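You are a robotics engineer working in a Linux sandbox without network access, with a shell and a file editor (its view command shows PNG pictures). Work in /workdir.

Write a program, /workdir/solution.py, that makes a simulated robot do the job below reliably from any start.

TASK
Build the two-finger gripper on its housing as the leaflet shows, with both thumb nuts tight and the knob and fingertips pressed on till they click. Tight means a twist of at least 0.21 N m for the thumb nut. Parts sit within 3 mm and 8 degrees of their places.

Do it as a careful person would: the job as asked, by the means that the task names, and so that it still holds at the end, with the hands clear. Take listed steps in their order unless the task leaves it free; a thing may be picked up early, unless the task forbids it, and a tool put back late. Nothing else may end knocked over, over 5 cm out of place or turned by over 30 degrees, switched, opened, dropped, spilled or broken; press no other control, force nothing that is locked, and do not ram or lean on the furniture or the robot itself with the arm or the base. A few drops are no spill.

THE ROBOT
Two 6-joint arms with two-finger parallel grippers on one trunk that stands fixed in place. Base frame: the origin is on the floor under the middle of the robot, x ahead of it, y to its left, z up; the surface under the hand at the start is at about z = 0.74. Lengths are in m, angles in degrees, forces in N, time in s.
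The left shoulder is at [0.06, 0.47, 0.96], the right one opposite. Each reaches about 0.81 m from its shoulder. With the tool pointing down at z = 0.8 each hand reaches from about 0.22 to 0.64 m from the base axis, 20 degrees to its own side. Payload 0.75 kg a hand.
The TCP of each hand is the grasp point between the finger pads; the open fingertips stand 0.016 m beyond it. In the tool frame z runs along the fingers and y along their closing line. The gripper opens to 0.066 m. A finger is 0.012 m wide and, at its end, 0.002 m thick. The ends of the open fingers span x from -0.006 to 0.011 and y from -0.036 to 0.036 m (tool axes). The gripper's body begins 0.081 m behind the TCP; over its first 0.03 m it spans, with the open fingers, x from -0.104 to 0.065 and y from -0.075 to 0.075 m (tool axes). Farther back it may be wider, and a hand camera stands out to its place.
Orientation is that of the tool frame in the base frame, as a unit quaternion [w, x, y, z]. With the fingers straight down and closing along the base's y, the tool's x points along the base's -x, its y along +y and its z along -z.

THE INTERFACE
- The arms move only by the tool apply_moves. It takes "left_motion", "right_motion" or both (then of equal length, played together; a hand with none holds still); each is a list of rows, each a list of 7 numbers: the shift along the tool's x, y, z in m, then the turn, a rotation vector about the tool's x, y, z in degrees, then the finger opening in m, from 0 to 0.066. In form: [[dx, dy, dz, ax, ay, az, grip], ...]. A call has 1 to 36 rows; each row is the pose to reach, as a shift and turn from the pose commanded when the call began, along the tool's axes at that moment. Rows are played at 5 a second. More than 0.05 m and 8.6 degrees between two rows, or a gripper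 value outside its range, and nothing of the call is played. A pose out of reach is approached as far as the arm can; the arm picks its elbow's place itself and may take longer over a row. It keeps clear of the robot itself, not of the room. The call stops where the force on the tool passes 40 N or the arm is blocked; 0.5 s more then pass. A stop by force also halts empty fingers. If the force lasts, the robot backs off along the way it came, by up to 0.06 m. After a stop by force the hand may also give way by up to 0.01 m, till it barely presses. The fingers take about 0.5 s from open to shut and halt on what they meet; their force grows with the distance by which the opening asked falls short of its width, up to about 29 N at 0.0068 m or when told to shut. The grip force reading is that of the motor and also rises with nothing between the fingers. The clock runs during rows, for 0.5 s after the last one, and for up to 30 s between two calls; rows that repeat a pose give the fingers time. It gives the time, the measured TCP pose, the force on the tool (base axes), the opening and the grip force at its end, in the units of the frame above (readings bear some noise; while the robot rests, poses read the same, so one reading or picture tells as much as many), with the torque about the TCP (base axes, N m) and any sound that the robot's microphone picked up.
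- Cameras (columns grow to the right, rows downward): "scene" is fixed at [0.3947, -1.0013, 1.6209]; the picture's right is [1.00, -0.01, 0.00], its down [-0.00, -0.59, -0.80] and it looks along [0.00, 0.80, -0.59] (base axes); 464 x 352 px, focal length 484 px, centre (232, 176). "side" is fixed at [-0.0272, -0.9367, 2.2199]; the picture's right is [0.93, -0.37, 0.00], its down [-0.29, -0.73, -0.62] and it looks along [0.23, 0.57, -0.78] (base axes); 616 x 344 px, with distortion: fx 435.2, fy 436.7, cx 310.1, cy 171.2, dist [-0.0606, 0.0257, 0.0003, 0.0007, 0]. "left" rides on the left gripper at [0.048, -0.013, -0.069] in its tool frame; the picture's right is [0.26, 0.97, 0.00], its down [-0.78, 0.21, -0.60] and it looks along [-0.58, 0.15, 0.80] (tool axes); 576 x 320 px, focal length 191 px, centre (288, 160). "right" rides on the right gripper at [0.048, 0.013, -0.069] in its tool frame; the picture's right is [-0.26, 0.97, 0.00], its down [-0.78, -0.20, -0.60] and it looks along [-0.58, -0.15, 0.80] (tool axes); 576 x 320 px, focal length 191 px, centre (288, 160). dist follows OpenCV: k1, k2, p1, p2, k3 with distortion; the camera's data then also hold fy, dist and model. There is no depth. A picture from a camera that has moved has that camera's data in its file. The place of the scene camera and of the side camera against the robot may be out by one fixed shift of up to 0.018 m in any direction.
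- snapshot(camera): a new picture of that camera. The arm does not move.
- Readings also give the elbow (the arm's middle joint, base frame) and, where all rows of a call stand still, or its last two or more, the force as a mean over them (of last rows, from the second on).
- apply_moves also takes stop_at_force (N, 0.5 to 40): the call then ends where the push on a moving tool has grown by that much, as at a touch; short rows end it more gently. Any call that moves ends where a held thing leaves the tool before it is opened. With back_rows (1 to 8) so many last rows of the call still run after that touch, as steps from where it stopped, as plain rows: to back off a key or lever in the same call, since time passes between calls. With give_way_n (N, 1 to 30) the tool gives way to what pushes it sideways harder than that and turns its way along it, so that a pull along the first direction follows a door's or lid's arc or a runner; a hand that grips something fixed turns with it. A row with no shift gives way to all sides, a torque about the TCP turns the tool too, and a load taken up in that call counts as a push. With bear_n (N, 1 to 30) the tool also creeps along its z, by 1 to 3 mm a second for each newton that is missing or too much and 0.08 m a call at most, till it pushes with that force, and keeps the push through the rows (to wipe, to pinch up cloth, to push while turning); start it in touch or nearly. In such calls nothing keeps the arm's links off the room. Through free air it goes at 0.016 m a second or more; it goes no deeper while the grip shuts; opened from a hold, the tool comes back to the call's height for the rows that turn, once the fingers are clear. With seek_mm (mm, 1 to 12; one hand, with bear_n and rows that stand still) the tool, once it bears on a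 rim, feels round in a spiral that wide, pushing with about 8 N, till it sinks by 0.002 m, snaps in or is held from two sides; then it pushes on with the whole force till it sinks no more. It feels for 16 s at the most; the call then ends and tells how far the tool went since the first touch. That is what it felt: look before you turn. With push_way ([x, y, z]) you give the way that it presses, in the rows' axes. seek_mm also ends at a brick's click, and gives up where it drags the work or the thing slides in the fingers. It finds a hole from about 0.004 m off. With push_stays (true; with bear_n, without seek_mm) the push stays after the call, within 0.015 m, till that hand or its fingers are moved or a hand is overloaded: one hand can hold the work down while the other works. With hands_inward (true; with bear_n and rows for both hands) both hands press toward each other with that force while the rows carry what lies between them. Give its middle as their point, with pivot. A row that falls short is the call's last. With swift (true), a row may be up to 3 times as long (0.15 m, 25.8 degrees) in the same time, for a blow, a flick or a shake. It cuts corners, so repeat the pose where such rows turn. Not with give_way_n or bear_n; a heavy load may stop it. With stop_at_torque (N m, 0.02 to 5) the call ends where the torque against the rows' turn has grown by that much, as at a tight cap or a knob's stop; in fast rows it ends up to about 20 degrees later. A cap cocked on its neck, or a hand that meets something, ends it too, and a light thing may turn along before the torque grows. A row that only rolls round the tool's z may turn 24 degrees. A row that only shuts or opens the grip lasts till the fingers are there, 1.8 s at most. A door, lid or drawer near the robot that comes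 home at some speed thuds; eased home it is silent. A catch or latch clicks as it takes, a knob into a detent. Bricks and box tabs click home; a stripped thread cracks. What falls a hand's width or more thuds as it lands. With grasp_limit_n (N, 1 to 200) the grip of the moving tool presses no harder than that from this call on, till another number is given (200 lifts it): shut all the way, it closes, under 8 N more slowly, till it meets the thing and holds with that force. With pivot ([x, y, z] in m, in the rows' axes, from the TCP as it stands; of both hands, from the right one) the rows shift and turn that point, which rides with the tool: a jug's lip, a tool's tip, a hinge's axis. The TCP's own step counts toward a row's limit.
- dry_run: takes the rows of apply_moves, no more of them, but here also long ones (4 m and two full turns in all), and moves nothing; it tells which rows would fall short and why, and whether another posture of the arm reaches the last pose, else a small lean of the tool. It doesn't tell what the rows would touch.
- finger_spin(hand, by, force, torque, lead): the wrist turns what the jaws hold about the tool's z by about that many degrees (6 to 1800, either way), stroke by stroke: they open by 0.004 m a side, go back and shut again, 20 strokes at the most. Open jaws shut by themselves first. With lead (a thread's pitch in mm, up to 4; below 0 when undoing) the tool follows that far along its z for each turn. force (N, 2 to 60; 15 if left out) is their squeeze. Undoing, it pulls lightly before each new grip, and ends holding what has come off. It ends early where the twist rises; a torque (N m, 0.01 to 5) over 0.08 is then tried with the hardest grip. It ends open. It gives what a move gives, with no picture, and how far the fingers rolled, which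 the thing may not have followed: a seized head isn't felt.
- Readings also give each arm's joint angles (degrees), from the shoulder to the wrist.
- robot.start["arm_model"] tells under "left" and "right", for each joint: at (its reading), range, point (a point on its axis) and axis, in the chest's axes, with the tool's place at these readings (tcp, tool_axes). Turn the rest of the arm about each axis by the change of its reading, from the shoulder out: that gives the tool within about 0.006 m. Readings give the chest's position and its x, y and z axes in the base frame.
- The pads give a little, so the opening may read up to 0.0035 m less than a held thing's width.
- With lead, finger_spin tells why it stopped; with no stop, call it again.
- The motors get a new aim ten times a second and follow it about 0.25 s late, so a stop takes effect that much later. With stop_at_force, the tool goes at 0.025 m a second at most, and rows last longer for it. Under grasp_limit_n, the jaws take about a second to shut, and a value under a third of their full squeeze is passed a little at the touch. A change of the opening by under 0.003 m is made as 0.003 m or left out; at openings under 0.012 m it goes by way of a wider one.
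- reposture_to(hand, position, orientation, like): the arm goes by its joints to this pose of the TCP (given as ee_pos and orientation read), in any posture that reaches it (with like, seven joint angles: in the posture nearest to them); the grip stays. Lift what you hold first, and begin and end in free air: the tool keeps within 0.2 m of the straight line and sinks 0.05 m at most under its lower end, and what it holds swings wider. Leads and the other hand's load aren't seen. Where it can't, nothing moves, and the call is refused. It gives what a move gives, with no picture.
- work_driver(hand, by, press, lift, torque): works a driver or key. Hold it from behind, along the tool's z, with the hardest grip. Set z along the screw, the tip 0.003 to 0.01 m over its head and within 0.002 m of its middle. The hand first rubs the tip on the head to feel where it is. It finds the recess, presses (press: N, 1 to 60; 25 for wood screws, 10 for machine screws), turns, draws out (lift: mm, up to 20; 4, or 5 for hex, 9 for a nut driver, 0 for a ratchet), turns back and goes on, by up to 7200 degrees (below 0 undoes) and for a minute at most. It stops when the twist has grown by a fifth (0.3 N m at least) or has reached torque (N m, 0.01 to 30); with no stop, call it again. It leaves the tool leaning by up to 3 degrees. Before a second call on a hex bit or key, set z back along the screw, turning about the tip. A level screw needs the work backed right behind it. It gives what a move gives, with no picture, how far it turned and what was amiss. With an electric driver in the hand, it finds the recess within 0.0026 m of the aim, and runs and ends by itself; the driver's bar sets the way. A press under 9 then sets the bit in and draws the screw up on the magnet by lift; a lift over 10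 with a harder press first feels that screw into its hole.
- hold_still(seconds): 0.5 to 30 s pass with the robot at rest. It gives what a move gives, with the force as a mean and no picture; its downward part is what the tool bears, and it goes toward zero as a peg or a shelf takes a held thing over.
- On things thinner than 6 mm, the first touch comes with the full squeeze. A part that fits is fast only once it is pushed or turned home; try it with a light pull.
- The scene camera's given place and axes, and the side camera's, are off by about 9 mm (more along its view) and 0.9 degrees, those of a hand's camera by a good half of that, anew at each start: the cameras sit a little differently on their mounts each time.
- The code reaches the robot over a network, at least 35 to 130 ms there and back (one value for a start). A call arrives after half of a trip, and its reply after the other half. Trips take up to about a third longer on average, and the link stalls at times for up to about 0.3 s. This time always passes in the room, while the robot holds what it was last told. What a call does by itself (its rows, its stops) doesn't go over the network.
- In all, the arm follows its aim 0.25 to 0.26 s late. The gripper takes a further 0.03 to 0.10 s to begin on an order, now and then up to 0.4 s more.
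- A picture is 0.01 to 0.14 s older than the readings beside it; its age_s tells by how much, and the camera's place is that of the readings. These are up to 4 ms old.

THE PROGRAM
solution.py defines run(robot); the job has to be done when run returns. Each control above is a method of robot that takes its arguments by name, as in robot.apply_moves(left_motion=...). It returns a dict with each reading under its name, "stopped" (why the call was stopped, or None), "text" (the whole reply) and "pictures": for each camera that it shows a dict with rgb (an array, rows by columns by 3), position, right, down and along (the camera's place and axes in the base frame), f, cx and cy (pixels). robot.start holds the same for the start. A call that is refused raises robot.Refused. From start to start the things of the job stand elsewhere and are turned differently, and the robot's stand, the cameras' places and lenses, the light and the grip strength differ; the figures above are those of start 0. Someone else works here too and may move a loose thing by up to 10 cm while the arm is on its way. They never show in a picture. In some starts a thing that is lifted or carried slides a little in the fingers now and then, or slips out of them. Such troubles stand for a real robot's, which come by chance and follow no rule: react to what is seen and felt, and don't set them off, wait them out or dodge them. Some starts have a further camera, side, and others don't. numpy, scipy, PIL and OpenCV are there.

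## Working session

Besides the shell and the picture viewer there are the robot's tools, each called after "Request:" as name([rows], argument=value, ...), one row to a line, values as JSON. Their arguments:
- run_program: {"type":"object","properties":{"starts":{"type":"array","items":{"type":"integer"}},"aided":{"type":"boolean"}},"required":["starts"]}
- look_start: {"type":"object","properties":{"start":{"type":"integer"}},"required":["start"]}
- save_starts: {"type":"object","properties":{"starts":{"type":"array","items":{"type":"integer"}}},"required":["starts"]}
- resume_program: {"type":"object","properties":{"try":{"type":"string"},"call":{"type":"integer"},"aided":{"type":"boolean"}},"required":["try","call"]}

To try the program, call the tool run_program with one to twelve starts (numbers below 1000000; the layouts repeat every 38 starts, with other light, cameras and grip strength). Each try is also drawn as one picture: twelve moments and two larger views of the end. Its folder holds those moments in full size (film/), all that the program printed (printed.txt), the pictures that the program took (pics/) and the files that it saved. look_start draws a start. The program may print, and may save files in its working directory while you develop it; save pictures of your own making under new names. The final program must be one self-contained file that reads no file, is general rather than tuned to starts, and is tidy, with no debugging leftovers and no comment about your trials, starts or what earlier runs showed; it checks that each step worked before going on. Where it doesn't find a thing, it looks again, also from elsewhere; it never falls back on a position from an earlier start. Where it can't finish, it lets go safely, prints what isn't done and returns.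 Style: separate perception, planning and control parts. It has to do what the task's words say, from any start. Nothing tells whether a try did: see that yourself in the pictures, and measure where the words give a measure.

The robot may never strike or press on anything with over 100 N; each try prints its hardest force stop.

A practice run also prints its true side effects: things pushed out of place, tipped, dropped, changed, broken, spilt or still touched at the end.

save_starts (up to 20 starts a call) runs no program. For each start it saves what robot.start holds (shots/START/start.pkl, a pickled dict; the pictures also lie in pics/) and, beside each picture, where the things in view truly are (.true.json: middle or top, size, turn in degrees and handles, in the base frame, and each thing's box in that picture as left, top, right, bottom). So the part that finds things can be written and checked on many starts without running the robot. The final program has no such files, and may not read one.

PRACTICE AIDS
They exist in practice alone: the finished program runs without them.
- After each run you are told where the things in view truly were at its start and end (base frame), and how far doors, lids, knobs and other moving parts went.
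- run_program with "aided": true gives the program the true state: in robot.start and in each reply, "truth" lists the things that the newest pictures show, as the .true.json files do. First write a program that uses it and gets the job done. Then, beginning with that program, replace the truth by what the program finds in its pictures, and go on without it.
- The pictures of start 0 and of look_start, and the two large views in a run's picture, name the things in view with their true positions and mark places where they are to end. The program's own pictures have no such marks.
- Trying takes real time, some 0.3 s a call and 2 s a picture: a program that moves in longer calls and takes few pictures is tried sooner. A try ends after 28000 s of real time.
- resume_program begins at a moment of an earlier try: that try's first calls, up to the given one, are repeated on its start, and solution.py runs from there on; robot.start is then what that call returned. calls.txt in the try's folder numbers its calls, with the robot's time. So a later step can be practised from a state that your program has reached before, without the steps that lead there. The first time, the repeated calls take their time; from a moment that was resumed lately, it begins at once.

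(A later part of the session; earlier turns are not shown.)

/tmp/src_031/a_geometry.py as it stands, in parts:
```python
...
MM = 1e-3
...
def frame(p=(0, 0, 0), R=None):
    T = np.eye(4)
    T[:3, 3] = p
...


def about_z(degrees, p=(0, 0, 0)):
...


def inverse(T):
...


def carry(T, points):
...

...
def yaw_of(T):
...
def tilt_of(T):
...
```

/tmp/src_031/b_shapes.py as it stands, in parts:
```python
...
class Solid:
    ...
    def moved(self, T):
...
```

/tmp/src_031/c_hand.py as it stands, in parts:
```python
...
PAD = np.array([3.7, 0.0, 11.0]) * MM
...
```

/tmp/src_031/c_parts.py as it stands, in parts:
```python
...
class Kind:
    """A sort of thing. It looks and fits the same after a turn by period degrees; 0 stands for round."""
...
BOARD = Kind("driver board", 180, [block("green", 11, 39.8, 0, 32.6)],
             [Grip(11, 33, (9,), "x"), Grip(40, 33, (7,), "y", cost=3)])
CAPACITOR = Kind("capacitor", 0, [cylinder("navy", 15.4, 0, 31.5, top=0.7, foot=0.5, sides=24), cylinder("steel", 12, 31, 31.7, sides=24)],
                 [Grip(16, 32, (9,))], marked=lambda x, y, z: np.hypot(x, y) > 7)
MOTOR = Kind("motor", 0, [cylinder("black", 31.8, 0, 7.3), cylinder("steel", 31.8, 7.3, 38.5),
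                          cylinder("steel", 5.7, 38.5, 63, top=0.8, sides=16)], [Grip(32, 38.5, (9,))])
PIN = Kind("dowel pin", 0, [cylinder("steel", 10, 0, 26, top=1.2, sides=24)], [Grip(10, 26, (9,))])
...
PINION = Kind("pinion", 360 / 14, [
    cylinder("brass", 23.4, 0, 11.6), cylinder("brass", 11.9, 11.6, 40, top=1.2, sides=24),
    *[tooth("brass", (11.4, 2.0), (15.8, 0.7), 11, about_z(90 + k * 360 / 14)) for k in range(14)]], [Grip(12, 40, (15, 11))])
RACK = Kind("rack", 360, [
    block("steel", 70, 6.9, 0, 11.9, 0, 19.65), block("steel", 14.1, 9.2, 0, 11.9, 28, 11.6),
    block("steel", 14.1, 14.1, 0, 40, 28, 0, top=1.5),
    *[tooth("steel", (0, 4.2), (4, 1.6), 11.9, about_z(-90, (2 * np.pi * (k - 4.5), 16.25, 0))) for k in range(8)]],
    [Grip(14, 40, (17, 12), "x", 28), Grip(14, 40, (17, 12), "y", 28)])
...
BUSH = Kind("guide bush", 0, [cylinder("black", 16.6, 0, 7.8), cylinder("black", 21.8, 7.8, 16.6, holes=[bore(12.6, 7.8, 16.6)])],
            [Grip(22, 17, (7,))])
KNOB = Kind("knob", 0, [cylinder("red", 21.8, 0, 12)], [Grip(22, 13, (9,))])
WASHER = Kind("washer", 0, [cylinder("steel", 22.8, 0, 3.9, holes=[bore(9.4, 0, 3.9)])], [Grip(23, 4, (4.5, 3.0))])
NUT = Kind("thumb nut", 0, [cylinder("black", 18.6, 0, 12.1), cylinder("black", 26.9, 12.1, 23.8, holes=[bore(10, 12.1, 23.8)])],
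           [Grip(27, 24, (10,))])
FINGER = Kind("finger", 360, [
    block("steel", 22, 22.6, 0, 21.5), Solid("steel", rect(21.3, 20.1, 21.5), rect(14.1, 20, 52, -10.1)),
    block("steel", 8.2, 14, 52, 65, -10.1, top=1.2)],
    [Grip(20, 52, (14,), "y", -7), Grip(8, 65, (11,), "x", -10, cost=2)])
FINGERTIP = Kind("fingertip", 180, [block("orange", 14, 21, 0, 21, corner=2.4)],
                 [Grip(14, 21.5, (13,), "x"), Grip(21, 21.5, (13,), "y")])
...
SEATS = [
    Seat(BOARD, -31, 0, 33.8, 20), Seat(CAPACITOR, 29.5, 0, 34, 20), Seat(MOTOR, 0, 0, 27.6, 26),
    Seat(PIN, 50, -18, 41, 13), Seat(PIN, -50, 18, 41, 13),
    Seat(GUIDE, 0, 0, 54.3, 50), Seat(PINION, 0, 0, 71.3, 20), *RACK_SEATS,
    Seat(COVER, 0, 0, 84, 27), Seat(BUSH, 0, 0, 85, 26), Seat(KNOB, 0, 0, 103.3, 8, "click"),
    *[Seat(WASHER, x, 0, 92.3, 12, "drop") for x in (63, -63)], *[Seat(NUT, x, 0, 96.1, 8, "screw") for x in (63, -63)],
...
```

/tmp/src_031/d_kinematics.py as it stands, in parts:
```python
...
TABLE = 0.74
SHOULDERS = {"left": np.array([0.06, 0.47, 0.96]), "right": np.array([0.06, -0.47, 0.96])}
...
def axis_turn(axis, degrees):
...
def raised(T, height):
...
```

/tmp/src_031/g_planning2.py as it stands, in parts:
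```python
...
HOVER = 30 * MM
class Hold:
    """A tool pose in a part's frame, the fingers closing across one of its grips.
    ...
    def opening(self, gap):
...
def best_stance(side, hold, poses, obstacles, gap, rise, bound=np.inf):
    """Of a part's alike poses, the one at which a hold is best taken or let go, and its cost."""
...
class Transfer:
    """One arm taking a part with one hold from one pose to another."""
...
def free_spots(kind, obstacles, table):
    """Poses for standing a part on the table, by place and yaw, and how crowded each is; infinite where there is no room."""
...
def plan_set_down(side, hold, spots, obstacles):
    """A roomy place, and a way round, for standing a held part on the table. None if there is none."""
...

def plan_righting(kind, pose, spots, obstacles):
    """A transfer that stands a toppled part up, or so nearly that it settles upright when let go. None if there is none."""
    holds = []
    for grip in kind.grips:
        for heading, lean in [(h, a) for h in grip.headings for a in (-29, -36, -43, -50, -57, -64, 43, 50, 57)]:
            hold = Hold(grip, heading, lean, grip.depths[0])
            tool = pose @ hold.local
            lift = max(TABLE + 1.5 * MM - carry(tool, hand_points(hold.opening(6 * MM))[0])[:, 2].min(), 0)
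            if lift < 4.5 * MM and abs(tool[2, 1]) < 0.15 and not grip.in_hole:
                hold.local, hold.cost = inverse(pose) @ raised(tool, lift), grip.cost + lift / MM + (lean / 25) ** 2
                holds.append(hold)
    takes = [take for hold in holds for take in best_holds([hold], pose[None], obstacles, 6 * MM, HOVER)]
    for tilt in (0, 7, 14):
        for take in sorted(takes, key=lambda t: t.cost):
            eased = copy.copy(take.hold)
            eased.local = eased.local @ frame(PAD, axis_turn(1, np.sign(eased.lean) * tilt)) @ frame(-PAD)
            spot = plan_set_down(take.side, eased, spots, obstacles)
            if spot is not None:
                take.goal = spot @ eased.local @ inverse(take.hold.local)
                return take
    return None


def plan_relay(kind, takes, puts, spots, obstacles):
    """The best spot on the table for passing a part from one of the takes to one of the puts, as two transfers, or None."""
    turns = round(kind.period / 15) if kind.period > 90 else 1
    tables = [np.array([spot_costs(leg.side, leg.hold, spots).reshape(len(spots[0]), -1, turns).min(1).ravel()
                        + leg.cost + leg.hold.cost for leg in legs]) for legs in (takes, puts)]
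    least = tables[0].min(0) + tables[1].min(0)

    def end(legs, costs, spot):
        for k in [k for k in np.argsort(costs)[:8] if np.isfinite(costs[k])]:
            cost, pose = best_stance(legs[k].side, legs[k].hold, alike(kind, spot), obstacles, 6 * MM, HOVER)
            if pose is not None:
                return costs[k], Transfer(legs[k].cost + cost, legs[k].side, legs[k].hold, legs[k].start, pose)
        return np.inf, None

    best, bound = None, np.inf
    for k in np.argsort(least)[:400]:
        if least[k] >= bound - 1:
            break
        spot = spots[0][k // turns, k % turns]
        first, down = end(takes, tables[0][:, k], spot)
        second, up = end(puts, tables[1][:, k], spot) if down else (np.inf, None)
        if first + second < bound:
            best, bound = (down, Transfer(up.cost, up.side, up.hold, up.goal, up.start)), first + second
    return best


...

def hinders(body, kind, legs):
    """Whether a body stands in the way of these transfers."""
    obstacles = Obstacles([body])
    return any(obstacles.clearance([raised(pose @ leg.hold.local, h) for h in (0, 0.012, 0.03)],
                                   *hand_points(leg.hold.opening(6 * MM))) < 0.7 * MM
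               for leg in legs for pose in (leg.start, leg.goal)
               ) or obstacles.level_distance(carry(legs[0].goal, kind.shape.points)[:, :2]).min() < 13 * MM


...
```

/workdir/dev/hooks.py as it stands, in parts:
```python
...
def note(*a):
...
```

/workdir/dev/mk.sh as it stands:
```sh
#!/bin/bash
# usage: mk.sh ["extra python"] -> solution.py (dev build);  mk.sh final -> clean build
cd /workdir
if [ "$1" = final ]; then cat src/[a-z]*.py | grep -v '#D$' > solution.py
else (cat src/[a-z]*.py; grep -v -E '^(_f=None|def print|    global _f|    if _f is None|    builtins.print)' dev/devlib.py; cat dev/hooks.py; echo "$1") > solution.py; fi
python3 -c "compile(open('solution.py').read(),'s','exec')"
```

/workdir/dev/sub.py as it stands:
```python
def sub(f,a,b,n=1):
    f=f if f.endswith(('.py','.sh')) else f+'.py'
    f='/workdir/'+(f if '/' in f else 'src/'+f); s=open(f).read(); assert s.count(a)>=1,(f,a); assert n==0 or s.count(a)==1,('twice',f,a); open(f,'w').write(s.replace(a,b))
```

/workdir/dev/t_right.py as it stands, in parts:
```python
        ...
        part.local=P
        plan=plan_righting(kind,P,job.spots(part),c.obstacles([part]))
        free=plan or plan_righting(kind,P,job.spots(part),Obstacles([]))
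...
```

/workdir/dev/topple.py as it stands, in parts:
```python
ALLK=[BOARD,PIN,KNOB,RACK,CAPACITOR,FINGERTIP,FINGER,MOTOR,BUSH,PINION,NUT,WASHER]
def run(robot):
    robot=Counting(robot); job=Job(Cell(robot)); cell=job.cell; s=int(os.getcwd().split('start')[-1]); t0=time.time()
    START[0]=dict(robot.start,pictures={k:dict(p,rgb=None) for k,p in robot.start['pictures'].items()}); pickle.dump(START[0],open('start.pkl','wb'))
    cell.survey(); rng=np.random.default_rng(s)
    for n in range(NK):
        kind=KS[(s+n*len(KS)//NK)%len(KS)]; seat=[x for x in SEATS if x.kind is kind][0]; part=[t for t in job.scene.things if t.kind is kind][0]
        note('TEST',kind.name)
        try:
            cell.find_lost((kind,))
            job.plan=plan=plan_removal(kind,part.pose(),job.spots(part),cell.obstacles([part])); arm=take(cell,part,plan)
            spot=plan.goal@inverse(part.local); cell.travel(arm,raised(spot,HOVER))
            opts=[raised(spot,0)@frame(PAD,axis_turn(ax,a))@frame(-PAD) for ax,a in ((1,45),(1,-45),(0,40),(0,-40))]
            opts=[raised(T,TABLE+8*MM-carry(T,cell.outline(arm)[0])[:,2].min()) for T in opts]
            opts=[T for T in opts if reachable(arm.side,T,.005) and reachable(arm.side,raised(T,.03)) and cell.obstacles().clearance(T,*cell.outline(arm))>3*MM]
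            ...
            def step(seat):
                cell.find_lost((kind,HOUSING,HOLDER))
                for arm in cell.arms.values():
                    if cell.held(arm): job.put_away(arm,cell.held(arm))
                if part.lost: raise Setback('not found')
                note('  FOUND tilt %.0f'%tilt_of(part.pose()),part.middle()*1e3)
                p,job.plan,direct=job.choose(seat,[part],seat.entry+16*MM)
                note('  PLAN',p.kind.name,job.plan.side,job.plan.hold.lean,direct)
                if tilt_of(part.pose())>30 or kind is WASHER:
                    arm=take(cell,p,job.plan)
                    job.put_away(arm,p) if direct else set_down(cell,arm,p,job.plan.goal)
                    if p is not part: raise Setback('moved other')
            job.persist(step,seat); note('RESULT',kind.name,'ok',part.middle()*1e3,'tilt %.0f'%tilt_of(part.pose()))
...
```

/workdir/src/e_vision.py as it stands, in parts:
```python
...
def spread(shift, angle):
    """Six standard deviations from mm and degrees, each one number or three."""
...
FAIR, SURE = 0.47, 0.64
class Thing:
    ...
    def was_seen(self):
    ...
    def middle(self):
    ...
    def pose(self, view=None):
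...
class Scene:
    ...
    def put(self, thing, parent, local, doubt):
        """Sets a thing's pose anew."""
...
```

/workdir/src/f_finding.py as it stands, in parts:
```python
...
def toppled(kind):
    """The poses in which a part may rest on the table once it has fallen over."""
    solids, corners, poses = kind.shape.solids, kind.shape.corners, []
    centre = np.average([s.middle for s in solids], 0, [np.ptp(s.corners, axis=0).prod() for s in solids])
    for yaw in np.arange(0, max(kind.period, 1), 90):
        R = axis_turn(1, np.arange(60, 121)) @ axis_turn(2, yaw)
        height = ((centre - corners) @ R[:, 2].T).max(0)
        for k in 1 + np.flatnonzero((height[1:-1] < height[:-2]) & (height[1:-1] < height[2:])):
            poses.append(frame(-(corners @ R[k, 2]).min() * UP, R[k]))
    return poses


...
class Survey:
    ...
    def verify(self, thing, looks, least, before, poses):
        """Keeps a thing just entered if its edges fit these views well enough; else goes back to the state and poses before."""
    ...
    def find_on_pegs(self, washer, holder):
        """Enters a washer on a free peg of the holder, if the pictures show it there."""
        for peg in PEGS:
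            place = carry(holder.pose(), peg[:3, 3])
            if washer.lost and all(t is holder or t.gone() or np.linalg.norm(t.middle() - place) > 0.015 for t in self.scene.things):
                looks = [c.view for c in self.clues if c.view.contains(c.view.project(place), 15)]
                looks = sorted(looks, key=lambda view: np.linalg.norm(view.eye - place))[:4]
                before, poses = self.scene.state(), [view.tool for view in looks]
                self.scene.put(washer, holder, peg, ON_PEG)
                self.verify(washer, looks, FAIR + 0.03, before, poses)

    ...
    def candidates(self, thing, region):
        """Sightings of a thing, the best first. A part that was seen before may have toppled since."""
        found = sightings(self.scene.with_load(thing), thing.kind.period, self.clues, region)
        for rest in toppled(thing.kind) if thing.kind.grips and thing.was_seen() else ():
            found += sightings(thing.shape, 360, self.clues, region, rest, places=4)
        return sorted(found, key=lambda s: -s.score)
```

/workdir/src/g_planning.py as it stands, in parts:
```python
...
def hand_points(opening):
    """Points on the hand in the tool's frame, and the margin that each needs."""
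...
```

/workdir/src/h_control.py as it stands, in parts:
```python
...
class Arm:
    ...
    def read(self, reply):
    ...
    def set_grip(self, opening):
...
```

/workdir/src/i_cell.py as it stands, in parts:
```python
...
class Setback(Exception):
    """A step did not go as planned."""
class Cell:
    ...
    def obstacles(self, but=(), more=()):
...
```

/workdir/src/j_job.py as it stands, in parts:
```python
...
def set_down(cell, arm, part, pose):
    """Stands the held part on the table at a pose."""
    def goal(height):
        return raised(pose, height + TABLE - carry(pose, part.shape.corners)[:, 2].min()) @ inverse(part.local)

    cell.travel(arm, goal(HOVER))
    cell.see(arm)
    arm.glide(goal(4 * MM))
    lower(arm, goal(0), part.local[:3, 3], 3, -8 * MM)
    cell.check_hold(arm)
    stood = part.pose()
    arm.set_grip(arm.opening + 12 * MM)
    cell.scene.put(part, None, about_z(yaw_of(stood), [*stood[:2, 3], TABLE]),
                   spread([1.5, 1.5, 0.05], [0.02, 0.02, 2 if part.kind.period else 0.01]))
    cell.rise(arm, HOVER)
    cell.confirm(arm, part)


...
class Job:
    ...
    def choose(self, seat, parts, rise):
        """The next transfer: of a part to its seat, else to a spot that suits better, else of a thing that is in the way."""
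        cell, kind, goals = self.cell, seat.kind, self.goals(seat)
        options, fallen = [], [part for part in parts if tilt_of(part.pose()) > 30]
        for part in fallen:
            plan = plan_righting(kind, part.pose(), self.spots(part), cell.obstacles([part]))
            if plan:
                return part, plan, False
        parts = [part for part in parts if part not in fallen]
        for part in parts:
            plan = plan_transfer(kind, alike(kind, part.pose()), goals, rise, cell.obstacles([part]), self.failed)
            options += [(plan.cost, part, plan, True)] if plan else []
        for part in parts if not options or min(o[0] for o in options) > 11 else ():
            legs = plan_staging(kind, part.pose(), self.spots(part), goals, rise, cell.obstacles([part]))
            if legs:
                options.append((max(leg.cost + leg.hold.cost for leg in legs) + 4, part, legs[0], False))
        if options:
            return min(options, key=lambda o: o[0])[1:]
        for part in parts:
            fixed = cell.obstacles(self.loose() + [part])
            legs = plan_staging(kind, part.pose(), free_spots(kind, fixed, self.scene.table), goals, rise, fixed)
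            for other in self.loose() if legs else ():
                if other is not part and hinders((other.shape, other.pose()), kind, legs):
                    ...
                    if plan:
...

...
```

```bash
cd /workdir && cat > /tmp/ed.py <<'EOF'
exec(open('dev/sub.py').read())
s=open('src/g_planning2.py').read()
a=s.index('def plan_righting'); b=s.index('def plan_relay')
s=s[:a]+s[b:]
new='''def lying_holds(kind, pose):
    """The holds that keep the hand clear of the table while a part lies on it toppled."""
    holds = []
    for grip in kind.grips:
        for heading, lean in [(h, a) for h in grip.headings for a in (*range(-29, -121, -7), *range(43, 121, 7))]:
            hold = Hold(grip, heading, lean, grip.depths[0] + 6 * (abs(lean) > 65))
            tool = pose @ hold.local
            lift = max(TABLE + 1.5 * MM - carry(tool, hand_points(hold.opening(6 * MM))[0])[:, 2].min(), 0)
            if lift < 4.5 * MM and abs(tool[2, 1]) < 0.15 and not grip.in_hole:
                hold.local, hold.cost = inverse(pose) @ raised(tool, lift), grip.cost + lift / MM + (min(abs(lean), 65) / 25) ** 2
                holds.append(hold)
    return holds


def plan_standing_up(side, hold, spots, obstacles):
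    """A pose at which a part in a steeply leaning hold stands, or so nearly that it settles upright when let go. None if there is none."""
    for tilt in (0, 7, 14) if abs(hold.lean) < 65 else ():
        eased = copy.copy(hold)
        eased.local = eased.local @ frame(PAD, axis_turn(1, np.sign(eased.lean) * tilt)) @ frame(-PAD)
        spot = plan_set_down(side, eased, spots, obstacles)
        if spot is not None:
            return spot @ eased.local @ inverse(hold.local)
    return None


def plan_righting(kind, pose, obstacles, table):
    """A transfer that stands a toppled part up, else one that lays it where that can be done. None if there is none."""
    holds, spots = lying_holds(kind, pose), free_spots(kind, obstacles, table)
    ends = [Transfer(hold.cost, side, hold, pose, plan_standing_up(side, hold, spots, obstacles)) for hold in holds for side in SHOULDERS]
    takes = [copy.copy(end) for end in ends]
    for take in takes:
        take.cost += best_stance(take.side, take.hold, pose[None], obstacles, 6 * MM, HOVER)[0]
    takes = [take for take in takes if np.isfinite(take.cost)]
    direct, ends = ([leg for leg in legs if leg.goal is not None] for legs in (takes, ends))
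    if direct or not takes or not ends:
        return min(direct, key=lambda leg: leg.cost + tilt_of(leg.goal) / 2, default=None)
    rest = frame(-np.r_[carry(pose, kind.shape.middle)[:2], TABLE]) @ pose
    lying = Kind(kind.name, 360, [solid.moved(rest) for solid in kind.shape.solids])
    places, crowding = free_spots(lying, obstacles, table)
    legs = plan_relay(lying, takes, ends, (places @ rest, crowding), obstacles)
    return legs and legs[0]


'''
c=s.index('def hinders')
s=s[:c]+new+s[c:]
open('src/g_planning2.py','w').write(s)
sub('j_job','plan_righting(kind, part.pose(), self.spots(part), cell.obstacles([part]))','plan_righting(kind, part.pose(), cell.obstacles([part]), self.scene.table)')
sub('j_job','''    """Stands the held part on the table at a pose."""''','''    """Puts the held part on the table at a pose, upright or lying."""''')
sub('j_job','''    stood = part.pose()
    arm.set_grip(arm.opening + 12 * MM)
    cell.scene.put(part, None, about_z(yaw_of(stood), [*stood[:2, 3], TABLE]),
                   spread([1.5, 1.5, 0.05], [0.02, 0.02, 2 if part.kind.period else 0.01]))
''','''    stood, lying = part.pose(), tilt_of(pose) > 45
    arm.set_grip(arm.opening + 12 * MM)
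    rests = frame(np.r_[(stood - pose)[:2, 3], 0]) @ pose if lying else about_z(yaw_of(stood), [*stood[:2, 3], TABLE])
    cell.scene.put(part, None, rests, spread([1.5, 1.5, 0.05], [0.02, 0.02, 2 if part.kind.period or lying else 0.01]))
''')
sub('f_finding','self.verify(washer, looks, FAIR + 0.03, before, poses)','self.verify(washer, looks, SURE, before, poses)')
sub('f_finding','''    for yaw in np.arange(0, max(kind.period, 1), 90):''','''    for yaw in np.arange(0, max(kind.period, 1), 90) if kind.grips and kind is not WASHER else ():''')
sub('f_finding','toppled(thing.kind) if thing.kind.grips and thing.was_seen() else ()','toppled(thing.kind) if thing.was_seen() else ()')
EOF
python3 /tmp/ed.py && dev/mk.sh && sed -i 's/plan=plan_righting(kind,P,job.spots(part),c.obstacles(\[part\]))/plan=plan_righting(kind,P,c.obstacles([part]),sc.table)/; s/free=plan or .*/two=plan and tilt_of(plan.goal)>45\n        if two: part.local=plan.goal; p2=plan_righting(kind,plan.goal,c.obstacles([part]),sc.table); two=2 if p2 and tilt_of(p2.goal)<45 else 1/; s/res\[kind.name\].append(.*/res[kind.name].append("2" if two==2 else "x" if two else "+" if plan else "-")/' dev/t_right.py && python3 dev/t_right.py | tail -12
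```

```text
Still running in the background as job /tmp/bash_jobs.1000/2e1e39bb2220 (pid 17982).
```

```bash
sleep 200; cat /tmp/bash_jobs.1000/2e1e39bb2220/stdout
```

```text
  driver board ++++2+2-++2-++
     dowel pin +-+2++222+2+2+
          rack +2-22-++++22+-
     capacitor -+22+2+-+---++
     fingertip +2++2++2+222++
        finger -2+22+++-+2-++
         motor -2++2+-++-22+-
    guide bush +2+-++2+++++++
        pinion 2+222222222++2
     thumb nut ++2-+22+++++++
          knob +2+2+++-++-+2+
673.9702546596527
```

```bash
cd /workdir && python3 - <<'EOF'
s=open('dev/topple.py').read()
s=s.replace("seat=[x for x in SEATS if x.kind is kind][0];","seat=copy.copy([x for x in SEATS if x.kind is kind][0]); seat.on=None;")
s=s.replace("if p is not part: raise Setback('moved other')","if p is not part or tilt_of(part.pose())>30: note('  LAID',part.middle()*1e3); return step(seat)")
s=s.replace("ALLK=[BOARD,PIN,KNOB,RACK,CAPACITOR,FINGERTIP,FINGER,MOTOR,BUSH,PINION,NUT,WASHER]","ALLK=[BOARD,PIN,FINGER,MOTOR,CAPACITOR,FINGERTIP,FINGER,MOTOR,PIN,CAPACITOR,BOARD,WASHER]")
open('dev/topple.py','w').write(s)
EOF
dev/mk.sh "$(cat dev/topple.py; echo 'KS=ALLK; NK=3; LIMIT=2400')"
```

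```text
(no output)
```

Request:
run_program(starts=[0,1,2,3,4,5,6,7,8,9,10,11], aided=true)

```text
start 0: the program ran to its end; ended at 292 s after 202 calls; force stops 0; side effects: none; picture: runs/034_start0/film.png
truly, at the start (base frame, m): gripper housing middle [0.418, 0.128, 0.792], turned -162.0 degrees; motor middle [0.27, 0.315, 0.772], turned 71.0 degrees; driver board middle [0.555, 0.332, 0.756], turned -167.0 degrees; capacitor middle [0.235, 0.185, 0.756], turned 51.0 degrees; rack guide middle [0.314, 0.436, 0.755], turned -145.0 degrees; gripper cover middle [0.472, 0.342, 0.744], turned -115.0 degrees; pinion middle [0.43, -0.168, 0.76], turned -56.0 degrees; guide bush middle [0.463, -0.274, 0.748], turned 49.0 degrees; toothed rack middle [0.606, -0.286, 0.76], turned -117.0 degrees; thick washer middle [0.268, -0.019, 0.766], turned -94.0 degrees; gripper finger middle [0.205, 0.042, 0.772], turned -136.0 degrees; dowel pin middle [0.317, 0.257, 0.753], turned -46.0 degrees; toothed rack middle [0.292, -0.247, 0.76], turned 130.0 degrees; thick washer middle [0.265, -0.065, 0.766], turned -94.0 degrees; gripper finger middle [0.492, 0.002, 0.772], turned 168.0 degrees; pinion knob middle [0.402, -0.073, 0.746], turned 102.0 degrees
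truly, at the end (base frame, m): gripper housing middle [0.418, 0.128, 0.792], turned -162.0 degrees; motor middle [0.27, 0.315, 0.772], turned 71.0 degrees; driver board middle [0.357, 0.342, 0.757], turned -75.0 degrees; capacitor middle [0.259, 0.202, 0.756], turned -32.0 degrees; rack guide middle [0.314, 0.436, 0.755], turned -145.0 degrees; gripper cover middle [0.472, 0.342, 0.744], turned -115.0 degrees; pinion middle [0.43, -0.168, 0.76], turned -56.0 degrees; guide bush middle [0.463, -0.274, 0.748], turned 49.0 degrees; dowel pin middle [0.379, 0.242, 0.753], turned 168.0 degrees; toothed rack middle [0.606, -0.286, 0.76], turned -117.0 degrees; toothed rack middle [0.292, -0.247, 0.76], turned 130.0 degrees; gripper finger middle [0.492, 0.002, 0.772], turned 168.0 degrees; pinion knob middle [0.402, -0.073, 0.746], turned 102.0 degrees; fingertip middle [0.524, -0.214, 0.751], turned 26.0 degrees; thumb nut middle [0.334, 0.014, 0.752], turned -59.0 degrees; fingertip middle [0.39, -0.264, 0.751], turned 37.0 degrees

start 1: the program ran to its end; ended at 225 s after 143 calls; force stops 0; side effects: none; picture: runs/034_start1/film.png
truly, at the start (base frame, m): gripper housing middle [0.449, -0.042, 0.792], turned -93.0 degrees; motor middle [0.362, -0.031, 0.772], turned -91.0 degrees; driver board middle [0.314, 0.339, 0.756], turned 170.0 degrees; capacitor middle [0.421, 0.151, 0.756], turned -83.0 degrees; rack guide middle [0.46, 0.284, 0.755], turned -104.0 degrees; gripper cover middle [0.663, 0.32, 0.744], turned 96.0 degrees; pinion middle [0.473, -0.348, 0.76], turned 153.0 degrees; guide bush middle [0.536, -0.148, 0.748], turned 17.0 degrees; dowel pin middle [0.294, -0.173, 0.753], turned 11.0 degrees; toothed rack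 middle [0.558, -0.41, 0.76], turned 104.0 degrees; thick washer middle [0.276, -0.005, 0.766], turned -105.0 degrees; gripper finger middle [0.439, -0.199, 0.772], turned -113.0 degrees; dowel pin middle [0.24, 0.145, 0.753], turned -148.0 degrees; toothed rack middle [0.592, -0.043, 0.76], turned -90.0 degrees; thick washer middle [0.265, -0.049, 0.766], turned -105.0 degrees; gripper finger middle [0.237, -0.135, 0.772], turned 175.0 degrees
truly, at the end (base frame, m): gripper housing middle [0.449, -0.042, 0.792], turned -93.0 degrees; motor middle [0.362, -0.031, 0.772], turned -91.0 degrees; driver board middle [0.314, 0.339, 0.756], turned 170.0 degrees; capacitor middle [0.465, 0.197, 0.748], turned -96.0 degrees; rack guide middle [0.46, 0.284, 0.755], turned -104.0 degrees; gripper cover middle [0.663, 0.32, 0.744], turned 96.0 degrees; pinion middle [0.473, -0.348, 0.76], turned 153.0 degrees; guide bush middle [0.536, -0.148, 0.748], turned 17.0 degrees; dowel pin middle [0.294, -0.173, 0.753], turned 11.0 degrees; toothed rack middle [0.558, -0.41, 0.76], turned 104.0 degrees; thick washer middle [0.276, -0.005, 0.766], turned -105.0 degrees; gripper finger middle [0.439, -0.199, 0.772], turned -113.0 degrees; dowel pin middle [0.281, 0.2, 0.753], turned 87.0 degrees; toothed rack middle [0.592, -0.043, 0.76], turned -90.0 degrees; thick washer middle [0.265, -0.049, 0.766], turned -105.0 degrees; gripper finger middle [0.237, -0.135, 0.772], turned 175.0 degrees

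start 2: the program ran to its end; ended at 460 s after 264 calls; force stops 0; side effects: none; picture: runs/034_start2/film.png
truly, at the start (base frame, m): gripper housing middle [0.462, -0.05, 0.792], turned -89.0 degrees; motor middle [0.312, 0.282, 0.772], turned 21.0 degrees; driver board middle [0.423, 0.355, 0.756], turned -72.0 degrees; capacitor middle [0.35, 0.228, 0.756], turned 175.0 degrees; rack guide middle [0.439, 0.166, 0.755], turned -83.0 degrees; gripper cover middle [0.572, 0.178, 0.744], turned 72.0 degrees; pinion middle [0.601, -0.311, 0.76], turned -177.0 degrees; guide bush middle [0.5, -0.197, 0.748], turned 145.0 degrees; toothed rack middle [0.348, -0.355, 0.76], turned 115.0 degrees; thick washer middle [0.303, -0.079, 0.766], turned -86.0 degrees; gripper finger middle [0.363, -0.092, 0.772], turned 42.0 degrees; dowel pin middle [0.557, -0.032, 0.753], turned -83.0 degrees; toothed rack middle [0.512, -0.317, 0.76], turned 131.0 degrees; thick washer middle [0.306, -0.124, 0.766], turned -86.0 degrees; gripper finger middle [0.375, -0.248, 0.772], turned 66.0 degrees; pinion knob middle [0.568, -0.218, 0.746], turned -9.0 degrees
truly, at the end (base frame, m): gripper housing middle [0.462, -0.05, 0.792], turned -89.0 degrees; motor middle [0.312, 0.282, 0.772], turned 21.0 degrees; driver board middle [0.261, 0.2, 0.757], turned 120.0 degrees; capacitor middle [0.35, 0.228, 0.756], turned 175.0 degrees; rack guide middle [0.439, 0.166, 0.755], turned -83.0 degrees; gripper cover middle [0.572, 0.178, 0.744], turned 72.0 degrees; pinion middle [0.601, -0.311, 0.76], turned -177.0 degrees; guide bush middle [0.5, -0.197, 0.748], turned 145.0 degrees; toothed rack middle [0.348, -0.355, 0.76], turned 115.0 degrees; thick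 washer middle [0.303, -0.079, 0.766], turned -86.0 degrees; gripper finger middle [0.3, -0.222, 0.772], turned 60.0 degrees; dowel pin middle [0.557, -0.032, 0.753], turned -83.0 degrees; toothed rack middle [0.512, -0.317, 0.76], turned 131.0 degrees; thick washer middle [0.306, -0.124, 0.766], turned -86.0 degrees; gripper finger middle [0.375, -0.248, 0.772], turned 66.0 degrees; pinion knob middle [0.568, -0.218, 0.746], turned -9.0 degrees

start 3: the program ran to its end; ended at 289 s after 198 calls; force stops 0; side effects: none; picture: runs/034_start3/film.png
truly, at the start (base frame, m): gripper housing middle [0.465, 0.021, 0.792], turned -91.0 degrees; motor middle [0.343, 0.157, 0.772], turned 1.0 degrees; driver board middle [0.272, 0.356, 0.756], turned 159.0 degrees; capacitor middle [0.255, 0.123, 0.756], turned -136.0 degrees; rack guide middle [0.472, 0.187, 0.755], turned -4.0 degrees; gripper cover middle [0.535, 0.35, 0.744], turned 90.0 degrees; pinion middle [0.335, -0.137, 0.76], turned 78.0 degrees; guide bush middle [0.609, -0.188, 0.748], turned -69.0 degrees; dowel pin middle [0.277, 0.248, 0.753], turned -7.0 degrees; toothed rack middle [0.443, -0.245, 0.76], turned 18.0 degrees; thick washer middle [0.314, 0.003, 0.766], turned -90.0 degrees; gripper finger middle [0.243, 0.046, 0.772], turned -54.0 degrees; dowel pin middle [0.281, -0.144, 0.753], turned -98.0 degrees; toothed rack middle [0.599, -0.118, 0.76], turned 157.0 degrees; thick washer middle [0.314, -0.043, 0.766], turned -90.0 degrees; gripper finger middle [0.464, -0.127, 0.772], turned 176.0 degrees
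truly, at the end (base frame, m): gripper housing middle [0.465, 0.021, 0.792], turned -91.0 degrees; motor middle [0.358, 0.34, 0.772], turned 19.0 degrees; driver board middle [0.272, 0.356, 0.756], turned 159.0 degrees; capacitor middle [0.255, 0.123, 0.756], turned -136.0 degrees; rack guide middle [0.472, 0.187, 0.755], turned -4.0 degrees; gripper cover middle [0.535, 0.35, 0.744], turned 90.0 degrees; pinion middle [0.335, -0.137, 0.76], turned 78.0 degrees; guide bush middle [0.609, -0.188, 0.748], turned -69.0 degrees; dowel pin middle [0.277, 0.248, 0.753], turned -7.0 degrees; toothed rack middle [0.443, -0.245, 0.76], turned 18.0 degrees; thick washer middle [0.32, 0.18, 0.742], turned -135.0 degrees; gripper finger middle [0.243, 0.046, 0.772], turned -54.0 degrees; dowel pin middle [0.281, -0.144, 0.753], turned -98.0 degrees; toothed rack middle [0.599, -0.118, 0.76], turned 157.0 degrees; thick washer middle [0.314, -0.042, 0.766], turned -90.0 degrees; gripper finger middle [0.464, -0.127, 0.772], turned 176.0 degrees

start 4: the program ran to its end; ended at 396 s after 278 calls; force stops 0; side effects: none; picture: runs/034_start4/film.png
truly, at the start (base frame, m): gripper housing middle [0.38, -0.055, 0.792], turned 86.0 degrees; motor middle [0.401, 0.367, 0.772], turned -4.0 degrees; driver board middle [0.343, 0.096, 0.756], turned 62.0 degrees; capacitor middle [0.596, 0.313, 0.756], turned 61.0 degrees; rack guide middle [0.309, 0.222, 0.755], turned 57.0 degrees; gripper cover middle [0.519, 0.253, 0.744], turned -95.0 degrees; pinion middle [0.571, -0.398, 0.76], turned -103.0 degrees; guide bush middle [0.468, -0.15, 0.748], turned 36.0 degrees; dowel pin middle [0.577, 0.036, 0.753], turned -47.0 degrees; toothed rack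 middle [0.245, -0.166, 0.76], turned 124.0 degrees; thick washer middle [0.242, -0.017, 0.766], turned -101.0 degrees; gripper finger middle [0.295, -0.375, 0.772], turned 71.0 degrees; dowel pin middle [0.369, 0.41, 0.753], turned 25.0 degrees; toothed rack middle [0.39, -0.251, 0.76], turned 77.0 degrees; thick washer middle [0.233, -0.062, 0.766], turned -101.0 degrees; gripper finger middle [0.218, -0.347, 0.772], turned -6.0 degrees
truly, at the end (base frame, m): gripper housing middle [0.38, -0.055, 0.792], turned 86.0 degrees; motor middle [0.401, 0.367, 0.772], turned -4.0 degrees; driver board middle [0.357, 0.099, 0.756], turned 46.0 degrees; capacitor middle [0.397, 0.159, 0.756], turned -120.0 degrees; rack guide middle [0.309, 0.222, 0.755], turned 57.0 degrees; gripper cover middle [0.519, 0.253, 0.744], turned -95.0 degrees; pinion middle [0.571, -0.398, 0.76], turned -103.0 degrees; guide bush middle [0.468, -0.15, 0.748], turned 36.0 degrees; dowel pin middle [0.577, 0.036, 0.753], turned -47.0 degrees; toothed rack middle [0.245, -0.166, 0.76], turned 124.0 degrees; thick washer middle [0.242, -0.017, 0.766], turned -101.0 degrees; gripper finger middle [0.295, -0.375, 0.772], turned 71.0 degrees; dowel pin middle [0.253, 0.319, 0.753], turned -90.0 degrees; toothed rack middle [0.39, -0.251, 0.76], turned 77.0 degrees; thick washer middle [0.233, -0.062, 0.766], turned -101.0 degrees; gripper finger middle [0.218, -0.347, 0.772], turned -6.0 degrees

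start 5: the program ran to its end; ended at 274 s after 177 calls; force stops 0; side effects: none; picture: runs/034_start5/film.png
truly, at the start (base frame, m): gripper housing middle [0.468, 0.001, 0.792], turned 105.0 degrees; motor middle [0.234, 0.205, 0.772], turned 131.0 degrees; driver board middle [0.331, 0.274, 0.756], turned -35.0 degrees; capacitor middle [0.318, 0.18, 0.756], turned -172.0 degrees; rack guide middle [0.369, 0.456, 0.755], turned 154.0 degrees; gripper cover middle [0.49, 0.225, 0.744], turned -173.0 degrees; pinion middle [0.331, -0.032, 0.76], turned -35.0 degrees; guide bush middle [0.207, -0.159, 0.748], turned 10.0 degrees; toothed rack middle [0.429, -0.308, 0.76], turned -12.0 degrees; thick washer middle [0.248, -0.03, 0.766], turned -79.0 degrees; gripper finger middle [0.513, -0.292, 0.772], turned -3.0 degrees; dowel pin middle [0.317, 0.029, 0.753], turned -132.0 degrees; toothed rack middle [0.475, -0.233, 0.76], turned 27.0 degrees; thick washer middle [0.257, -0.076, 0.766], turned -79.0 degrees; gripper finger middle [0.351, -0.226, 0.772], turned -115.0 degrees; pinion knob middle [0.353, -0.087, 0.746], turned 7.0 degrees
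truly, at the end (base frame, m): gripper housing middle [0.468, 0.001, 0.792], turned 105.0 degrees; motor middle [0.234, 0.205, 0.772], turned 131.0 degrees; driver board middle [0.331, 0.274, 0.756], turned -35.0 degrees; capacitor middle [0.279, 0.138, 0.756], turned -131.0 degrees; rack guide middle [0.369, 0.456, 0.755], turned 154.0 degrees; gripper cover middle [0.49, 0.225, 0.744], turned -173.0 degrees; pinion middle [0.331, -0.032, 0.76], turned -35.0 degrees; guide bush middle [0.207, -0.159, 0.748], turned 10.0 degrees; toothed rack middle [0.429, -0.308, 0.76], turned -12.0 degrees; thick washer middle [0.248, -0.03, 0.766], turned -79.0 degrees; gripper finger middle [0.513, -0.292, 0.772], turned -3.0 degrees; dowel pin middle [0.28, -0.236, 0.753], turned -95.0 degrees; toothed rack middle [0.475, -0.233, 0.76], turned 27.0 degrees; thick washer middle [0.257, -0.076, 0.766], turned -79.0 degrees; gripper finger middle [0.351, -0.226, 0.772], turned -115.0 degrees; pinion knob middle [0.353, -0.087, 0.746], turned 7.0 degrees

start 6: the program ran to its end; ended at 407 s after 212 calls; force stops 0; side effects: none; picture: runs/034_start6/film.png
truly, at the start (base frame, m): gripper housing middle [0.454, 0.13, 0.792], turned -85.0 degrees; motor middle [0.313, 0.387, 0.772], turned 123.0 degrees; driver board middle [0.448, 0.519, 0.756], turned 148.0 degrees; capacitor middle [0.343, 0.323, 0.756], turned 168.0 degrees; rack guide middle [0.43, 0.337, 0.755], turned -111.0 degrees; gripper cover middle [0.569, 0.383, 0.744], turned 74.0 degrees; pinion middle [0.547, -0.156, 0.76], turned 158.0 degrees; guide bush middle [0.551, 0.064, 0.748], turned 93.0 degrees; dowel pin middle [0.285, -0.017, 0.753], turned -32.0 degrees; toothed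 rack middle [0.434, -0.088, 0.76], turned 81.0 degrees; thick washer middle [0.304, 0.093, 0.766], turned -88.0 degrees; gripper finger middle [0.638, 0.061, 0.772], turned 13.0 degrees; dowel pin middle [0.36, 0.13, 0.753], turned 11.0 degrees; toothed rack middle [0.544, -0.305, 0.76], turned 108.0 degrees; thick washer middle [0.306, 0.047, 0.766], turned -88.0 degrees; gripper finger middle [0.525, -0.084, 0.772], turned -13.0 degrees
truly, at the end (base frame, m):

start 7: the program ran to its end; ended at 257 s after 172 calls; force stops 0; side effects: gripper motor is still touched; picture: runs/034_start7/film.png
truly, at the start (base frame, m): gripper housing middle [0.499, -0.081, 0.792], turned -88.0 degrees; motor middle [0.356, -0.151, 0.772], turned -147.0 degrees; driver board middle [0.545, 0.36, 0.756], turned 18.0 degrees; capacitor middle [0.658, 0.105, 0.756], turned 99.0 degrees; rack guide middle [0.355, 0.227, 0.755], turned -96.0 degrees; gripper cover middle [0.526, 0.206, 0.744], turned -179.0 degrees; pinion middle [0.548, -0.242, 0.76], turned 91.0 degrees; guide bush middle [0.466, -0.221, 0.748], turned 33.0 degrees; dowel pin middle [0.455, 0.333, 0.753], turned 169.0 degrees; toothed rack middle [0.489, 0.077, 0.76], turned 112.0 degrees; thick washer middle [0.359, -0.03, 0.766], turned -88.0 degrees; gripper finger middle [0.633, -0.132, 0.772], turned 3.0 degrees; dowel pin middle [0.558, 0.075, 0.753], turned -154.0 degrees; toothed rack middle [0.438, -0.353, 0.76], turned -133.0 degrees; thick washer middle [0.361, -0.076, 0.766], turned -88.0 degrees; gripper finger middle [0.442, -0.278, 0.772], turned -179.0 degrees
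truly, at the end (base frame, m): gripper housing middle [0.499, -0.081, 0.792], turned -88.0 degrees; motor middle [0.301, -0.472, 0.992], turned -27.0 degrees; driver board middle [0.545, 0.36, 0.756], turned 18.0 degrees; capacitor middle [0.658, 0.105, 0.756], turned 99.0 degrees; rack guide middle [0.355, 0.227, 0.755], turned -96.0 degrees; gripper cover middle [0.526, 0.206, 0.744], turned -179.0 degrees; pinion middle [0.548, -0.242, 0.76], turned 91.0 degrees; guide bush middle [0.466, -0.221, 0.748], turned 33.0 degrees; dowel pin middle [0.455, 0.333, 0.753], turned 169.0 degrees; toothed rack middle [0.489, 0.077, 0.76], turned 112.0 degrees; thick washer middle [0.303, -0.142, 0.742], turned -136.0 degrees; gripper finger middle [0.633, -0.132, 0.772], turned 3.0 degrees; dowel pin middle [0.558, 0.075, 0.753], turned -154.0 degrees; toothed rack middle [0.438, -0.353, 0.76], turned -133.0 degrees; thick washer middle [0.36, -0.077, 0.766], turned -88.0 degrees; gripper finger middle [0.442, -0.278, 0.772], turned -179.0 degrees

start 8: the program ran to its end; ended at 280 s after 194 calls; force stops 0; side effects: none; picture: runs/034_start8/film.png
truly, at the start (base frame, m): gripper housing middle [0.477, 0.063, 0.792], turned 6.0 degrees; motor middle [0.532, -0.077, 0.772], turned 157.0 degrees; driver board middle [0.313, 0.102, 0.756], turned 146.0 degrees; capacitor middle [0.47, 0.296, 0.756], turned -157.0 degrees; rack guide middle [0.377, 0.316, 0.755], turned -80.0 degrees; gripper cover middle [0.556, 0.226, 0.744], turned -113.0 degrees; pinion middle [0.494, -0.167, 0.76], turned 87.0 degrees; guide bush middle [0.324, -0.294, 0.748], turned -129.0 degrees; dowel pin middle [0.368, -0.281, 0.753], turned 118.0 degrees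; toothed rack middle [0.429, -0.047, 0.76], turned 153.0 degrees; thick washer middle [0.264, -0.114, 0.766], turned -92.0 degrees; gripper finger middle [0.27, -0.309, 0.772], turned 109.0 degrees; dowel pin middle [0.46, -0.127, 0.753], turned 67.0 degrees; toothed rack middle [0.597, -0.241, 0.76], turned 166.0 degrees; thick washer middle [0.263, -0.16, 0.766], turned -92.0 degrees; gripper finger middle [0.416, -0.2, 0.772], turned -123.0 degrees
truly, at the end (base frame, m): gripper housing middle [0.477, 0.063, 0.792], turned 6.0 degrees; motor middle [0.532, -0.077, 0.772], turned 157.0 degrees; driver board middle [0.305, 0.076, 0.757], turned -150.0 degrees; capacitor middle [0.285, 0.196, 0.756], turned 16.0 degrees; rack guide middle [0.377, 0.316, 0.755], turned -80.0 degrees; gripper cover middle [0.556, 0.226, 0.744], turned -113.0 degrees; pinion middle [0.494, -0.167, 0.76], turned 87.0 degrees; guide bush middle [0.324, -0.294, 0.748], turned -129.0 degrees; dowel pin middle [0.368, -0.281, 0.753], turned 118.0 degrees; toothed rack middle [0.429, -0.047, 0.76], turned 153.0 degrees; thick washer middle [0.264, -0.114, 0.766], turned -92.0 degrees; gripper finger middle [0.27, -0.309, 0.772], turned 109.0 degrees; dowel pin middle [0.461, -0.403, 0.753], turned -121.0 degrees; toothed rack middle [0.597, -0.241, 0.76], turned 166.0 degrees; thick washer middle [0.263, -0.16, 0.766], turned -92.0 degrees; gripper finger middle [0.416, -0.2, 0.772], turned -123.0 degrees

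start 9: the program ran to its end; ended at 291 s after 184 calls; force stops 0; side effects: none; picture: runs/034_start9/film.png
truly, at the start (base frame, m): gripper housing middle [0.454, 0.053, 0.792], turned -91.0 degrees; motor middle [0.449, 0.385, 0.772], turned -78.0 degrees; driver board middle [0.354, 0.108, 0.756], turned -157.0 degrees; capacitor middle [0.341, 0.329, 0.756], turned -170.0 degrees; rack guide middle [0.42, 0.24, 0.755], turned -1.0 degrees; gripper cover middle [0.573, 0.274, 0.744], turned -84.0 degrees; pinion middle [0.271, -0.111, 0.76], turned -20.0 degrees; guide bush middle [0.503, -0.097, 0.748], turned -134.0 degrees; dowel pin middle [0.428, -0.087, 0.753], turned -62.0 degrees; toothed rack middle [0.49, -0.301, 0.76], turned -40.0 degrees; thick washer middle [0.296, 0.135, 0.766], turned -84.0 degrees; gripper finger middle [0.362, 0.039, 0.772], turned -80.0 degrees; dowel pin middle [0.346, -0.001, 0.753], turned -115.0 degrees; toothed rack middle [0.332, -0.293, 0.76], turned -119.0 degrees; thick washer middle [0.3, 0.09, 0.766], turned -84.0 degrees; gripper finger middle [0.624, -0.314, 0.772], turned -49.0 degrees
truly, at the end (base frame, m): gripper housing middle [0.454, 0.053, 0.792], turned -91.0 degrees; motor middle [0.449, 0.385, 0.772], turned -78.0 degrees; driver board middle [0.354, 0.108, 0.756], turned -157.0 degrees; capacitor middle [0.365, 0.399, 0.756], turned -19.0 degrees; rack guide middle [0.42, 0.24, 0.755], turned -1.0 degrees; gripper cover middle [0.573, 0.274, 0.744], turned -84.0 degrees; pinion middle [0.271, -0.111, 0.76], turned -20.0 degrees; guide bush middle [0.503, -0.097, 0.748], turned -134.0 degrees; dowel pin middle [0.428, -0.087, 0.753], turned -62.0 degrees; toothed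 rack middle [0.49, -0.301, 0.76], turned -40.0 degrees; thick washer middle [0.296, 0.135, 0.766], turned -84.0 degrees; gripper finger middle [0.362, 0.039, 0.772], turned -80.0 degrees; dowel pin middle [0.324, -0.181, 0.753], turned -134.0 degrees; toothed rack middle [0.332, -0.293, 0.76], turned -119.0 degrees; thick washer middle [0.3, 0.09, 0.766], turned -84.0 degrees; gripper finger middle [0.624, -0.314, 0.772], turned -49.0 degrees

start 10: the program ran to its end; ended at 351 s after 205 calls; force stops 0; side effects: none; picture: runs/034_start10/film.png
truly, at the start (base frame, m): gripper housing middle [0.483, 0.074, 0.792], turned 145.0 degrees; motor middle [0.302, 0.491, 0.772], turned -125.0 degrees; driver board middle [0.257, 0.136, 0.756], turned -83.0 degrees; capacitor middle [0.391, 0.225, 0.756], turned 7.0 degrees; rack guide middle [0.438, 0.376, 0.755], turned -85.0 degrees; gripper cover middle [0.588, 0.327, 0.744], turned 110.0 degrees; pinion middle [0.409, -0.221, 0.76], turned 115.0 degrees; guide bush middle [0.505, -0.246, 0.748], turned -28.0 degrees; dowel pin middle [0.461, 0.237, 0.753], turned -35.0 degrees; toothed rack middle [0.603, -0.069, 0.76], turned 12.0 degrees; thick washer middle [0.319, 0.066, 0.766], turned -90.0 degrees; gripper finger middle [0.628, -0.219, 0.772], turned 67.0 degrees; dowel pin middle [0.343, 0.348, 0.753], turned -92.0 degrees; toothed rack middle [0.586, -0.275, 0.76], turned 174.0 degrees; thick washer middle [0.319, 0.02, 0.766], turned -90.0 degrees; gripper finger middle [0.49, -0.181, 0.772], turned -125.0 degrees
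truly, at the end (base frame, m): gripper housing middle [0.483, 0.074, 0.792], turned 145.0 degrees; motor middle [0.302, 0.491, 0.772], turned -125.0 degrees; driver board middle [0.266, 0.237, 0.757], turned 135.0 degrees; capacitor middle [0.391, 0.225, 0.756], turned 7.0 degrees; rack guide middle [0.438, 0.376, 0.755], turned -85.0 degrees; gripper cover middle [0.588, 0.327, 0.744], turned 110.0 degrees; pinion middle [0.409, -0.221, 0.76], turned 115.0 degrees; guide bush middle [0.505, -0.246, 0.748], turned -28.0 degrees; dowel pin middle [0.461, 0.237, 0.753], turned -35.0 degrees; toothed rack middle [0.603, -0.069, 0.76], turned 12.0 degrees; thick washer middle [0.319, 0.066, 0.766], turned -90.0 degrees; gripper finger middle [0.628, -0.219, 0.772], turned 67.0 degrees; dowel pin middle [0.343, 0.348, 0.753], turned -92.0 degrees; toothed rack middle [0.586, -0.275, 0.76], turned 174.0 degrees; thick washer middle [0.319, 0.02, 0.766], turned -90.0 degrees; gripper finger middle [0.402, -0.019, 0.772], turned -92.0 degrees

start 11: the program ran to its end; ended at 304 s after 204 calls; force stops 0; side effects: none; picture: runs/034_start11/film.png
truly, at the start (base frame, m): gripper housing middle [0.522, 0.027, 0.792], turned -117.0 degrees; motor middle [0.316, 0.147, 0.772], turned 7.0 degrees; driver board middle [0.302, 0.23, 0.756], turned -125.0 degrees; capacitor middle [0.269, 0.374, 0.756], turned 51.0 degrees; rack guide middle [0.466, 0.23, 0.755], turned -83.0 degrees; gripper cover middle [0.573, 0.258, 0.744], turned -80.0 degrees; pinion middle [0.391, -0.365, 0.76], turned 34.0 degrees; guide bush middle [0.251, -0.208, 0.748], turned 152.0 degrees; dowel pin middle [0.332, -0.011, 0.753], turned 0.0 degrees; toothed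 rack middle [0.36, -0.08, 0.76], turned 105.0 degrees; thick washer middle [0.266, -0.041, 0.766], turned -88.0 degrees; gripper finger middle [0.535, -0.331, 0.772], turned 151.0 degrees; dowel pin middle [0.412, 0.103, 0.753], turned 156.0 degrees; toothed rack middle [0.449, -0.423, 0.76], turned 5.0 degrees; thick washer middle [0.268, -0.087, 0.766], turned -88.0 degrees; gripper finger middle [0.414, -0.302, 0.772], turned -94.0 degrees
truly, at the end (base frame, m): gripper housing middle [0.522, 0.027, 0.792], turned -117.0 degrees; motor middle [0.306, 0.14, 0.772], turned 168.0 degrees; driver board middle [0.302, 0.23, 0.756], turned -125.0 degrees; capacitor middle [0.269, 0.374, 0.756], turned 51.0 degrees; rack guide middle [0.466, 0.23, 0.755], turned -83.0 degrees; gripper cover middle [0.573, 0.258, 0.744], turned -80.0 degrees; pinion middle [0.391, -0.365, 0.76], turned 34.0 degrees; guide bush middle [0.251, -0.208, 0.748], turned 152.0 degrees; dowel pin middle [0.332, -0.011, 0.753], turned 0.0 degrees; toothed rack middle [0.36, -0.08, 0.76], turned 105.0 degrees; thick washer middle [0.385, 0.023, 0.742], turned -90.0 degrees; gripper finger middle [0.535, -0.331, 0.772], turned 151.0 degrees; toothed rack middle [0.449, -0.423, 0.76], turned 5.0 degrees; thick washer middle [0.268, -0.087, 0.766], turned -88.0 degrees; gripper finger middle [0.414, -0.302, 0.772], turned -94.0 degrees; pinion knob middle [0.73, -0.243, 0.746], turned -83.0 degrees
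```

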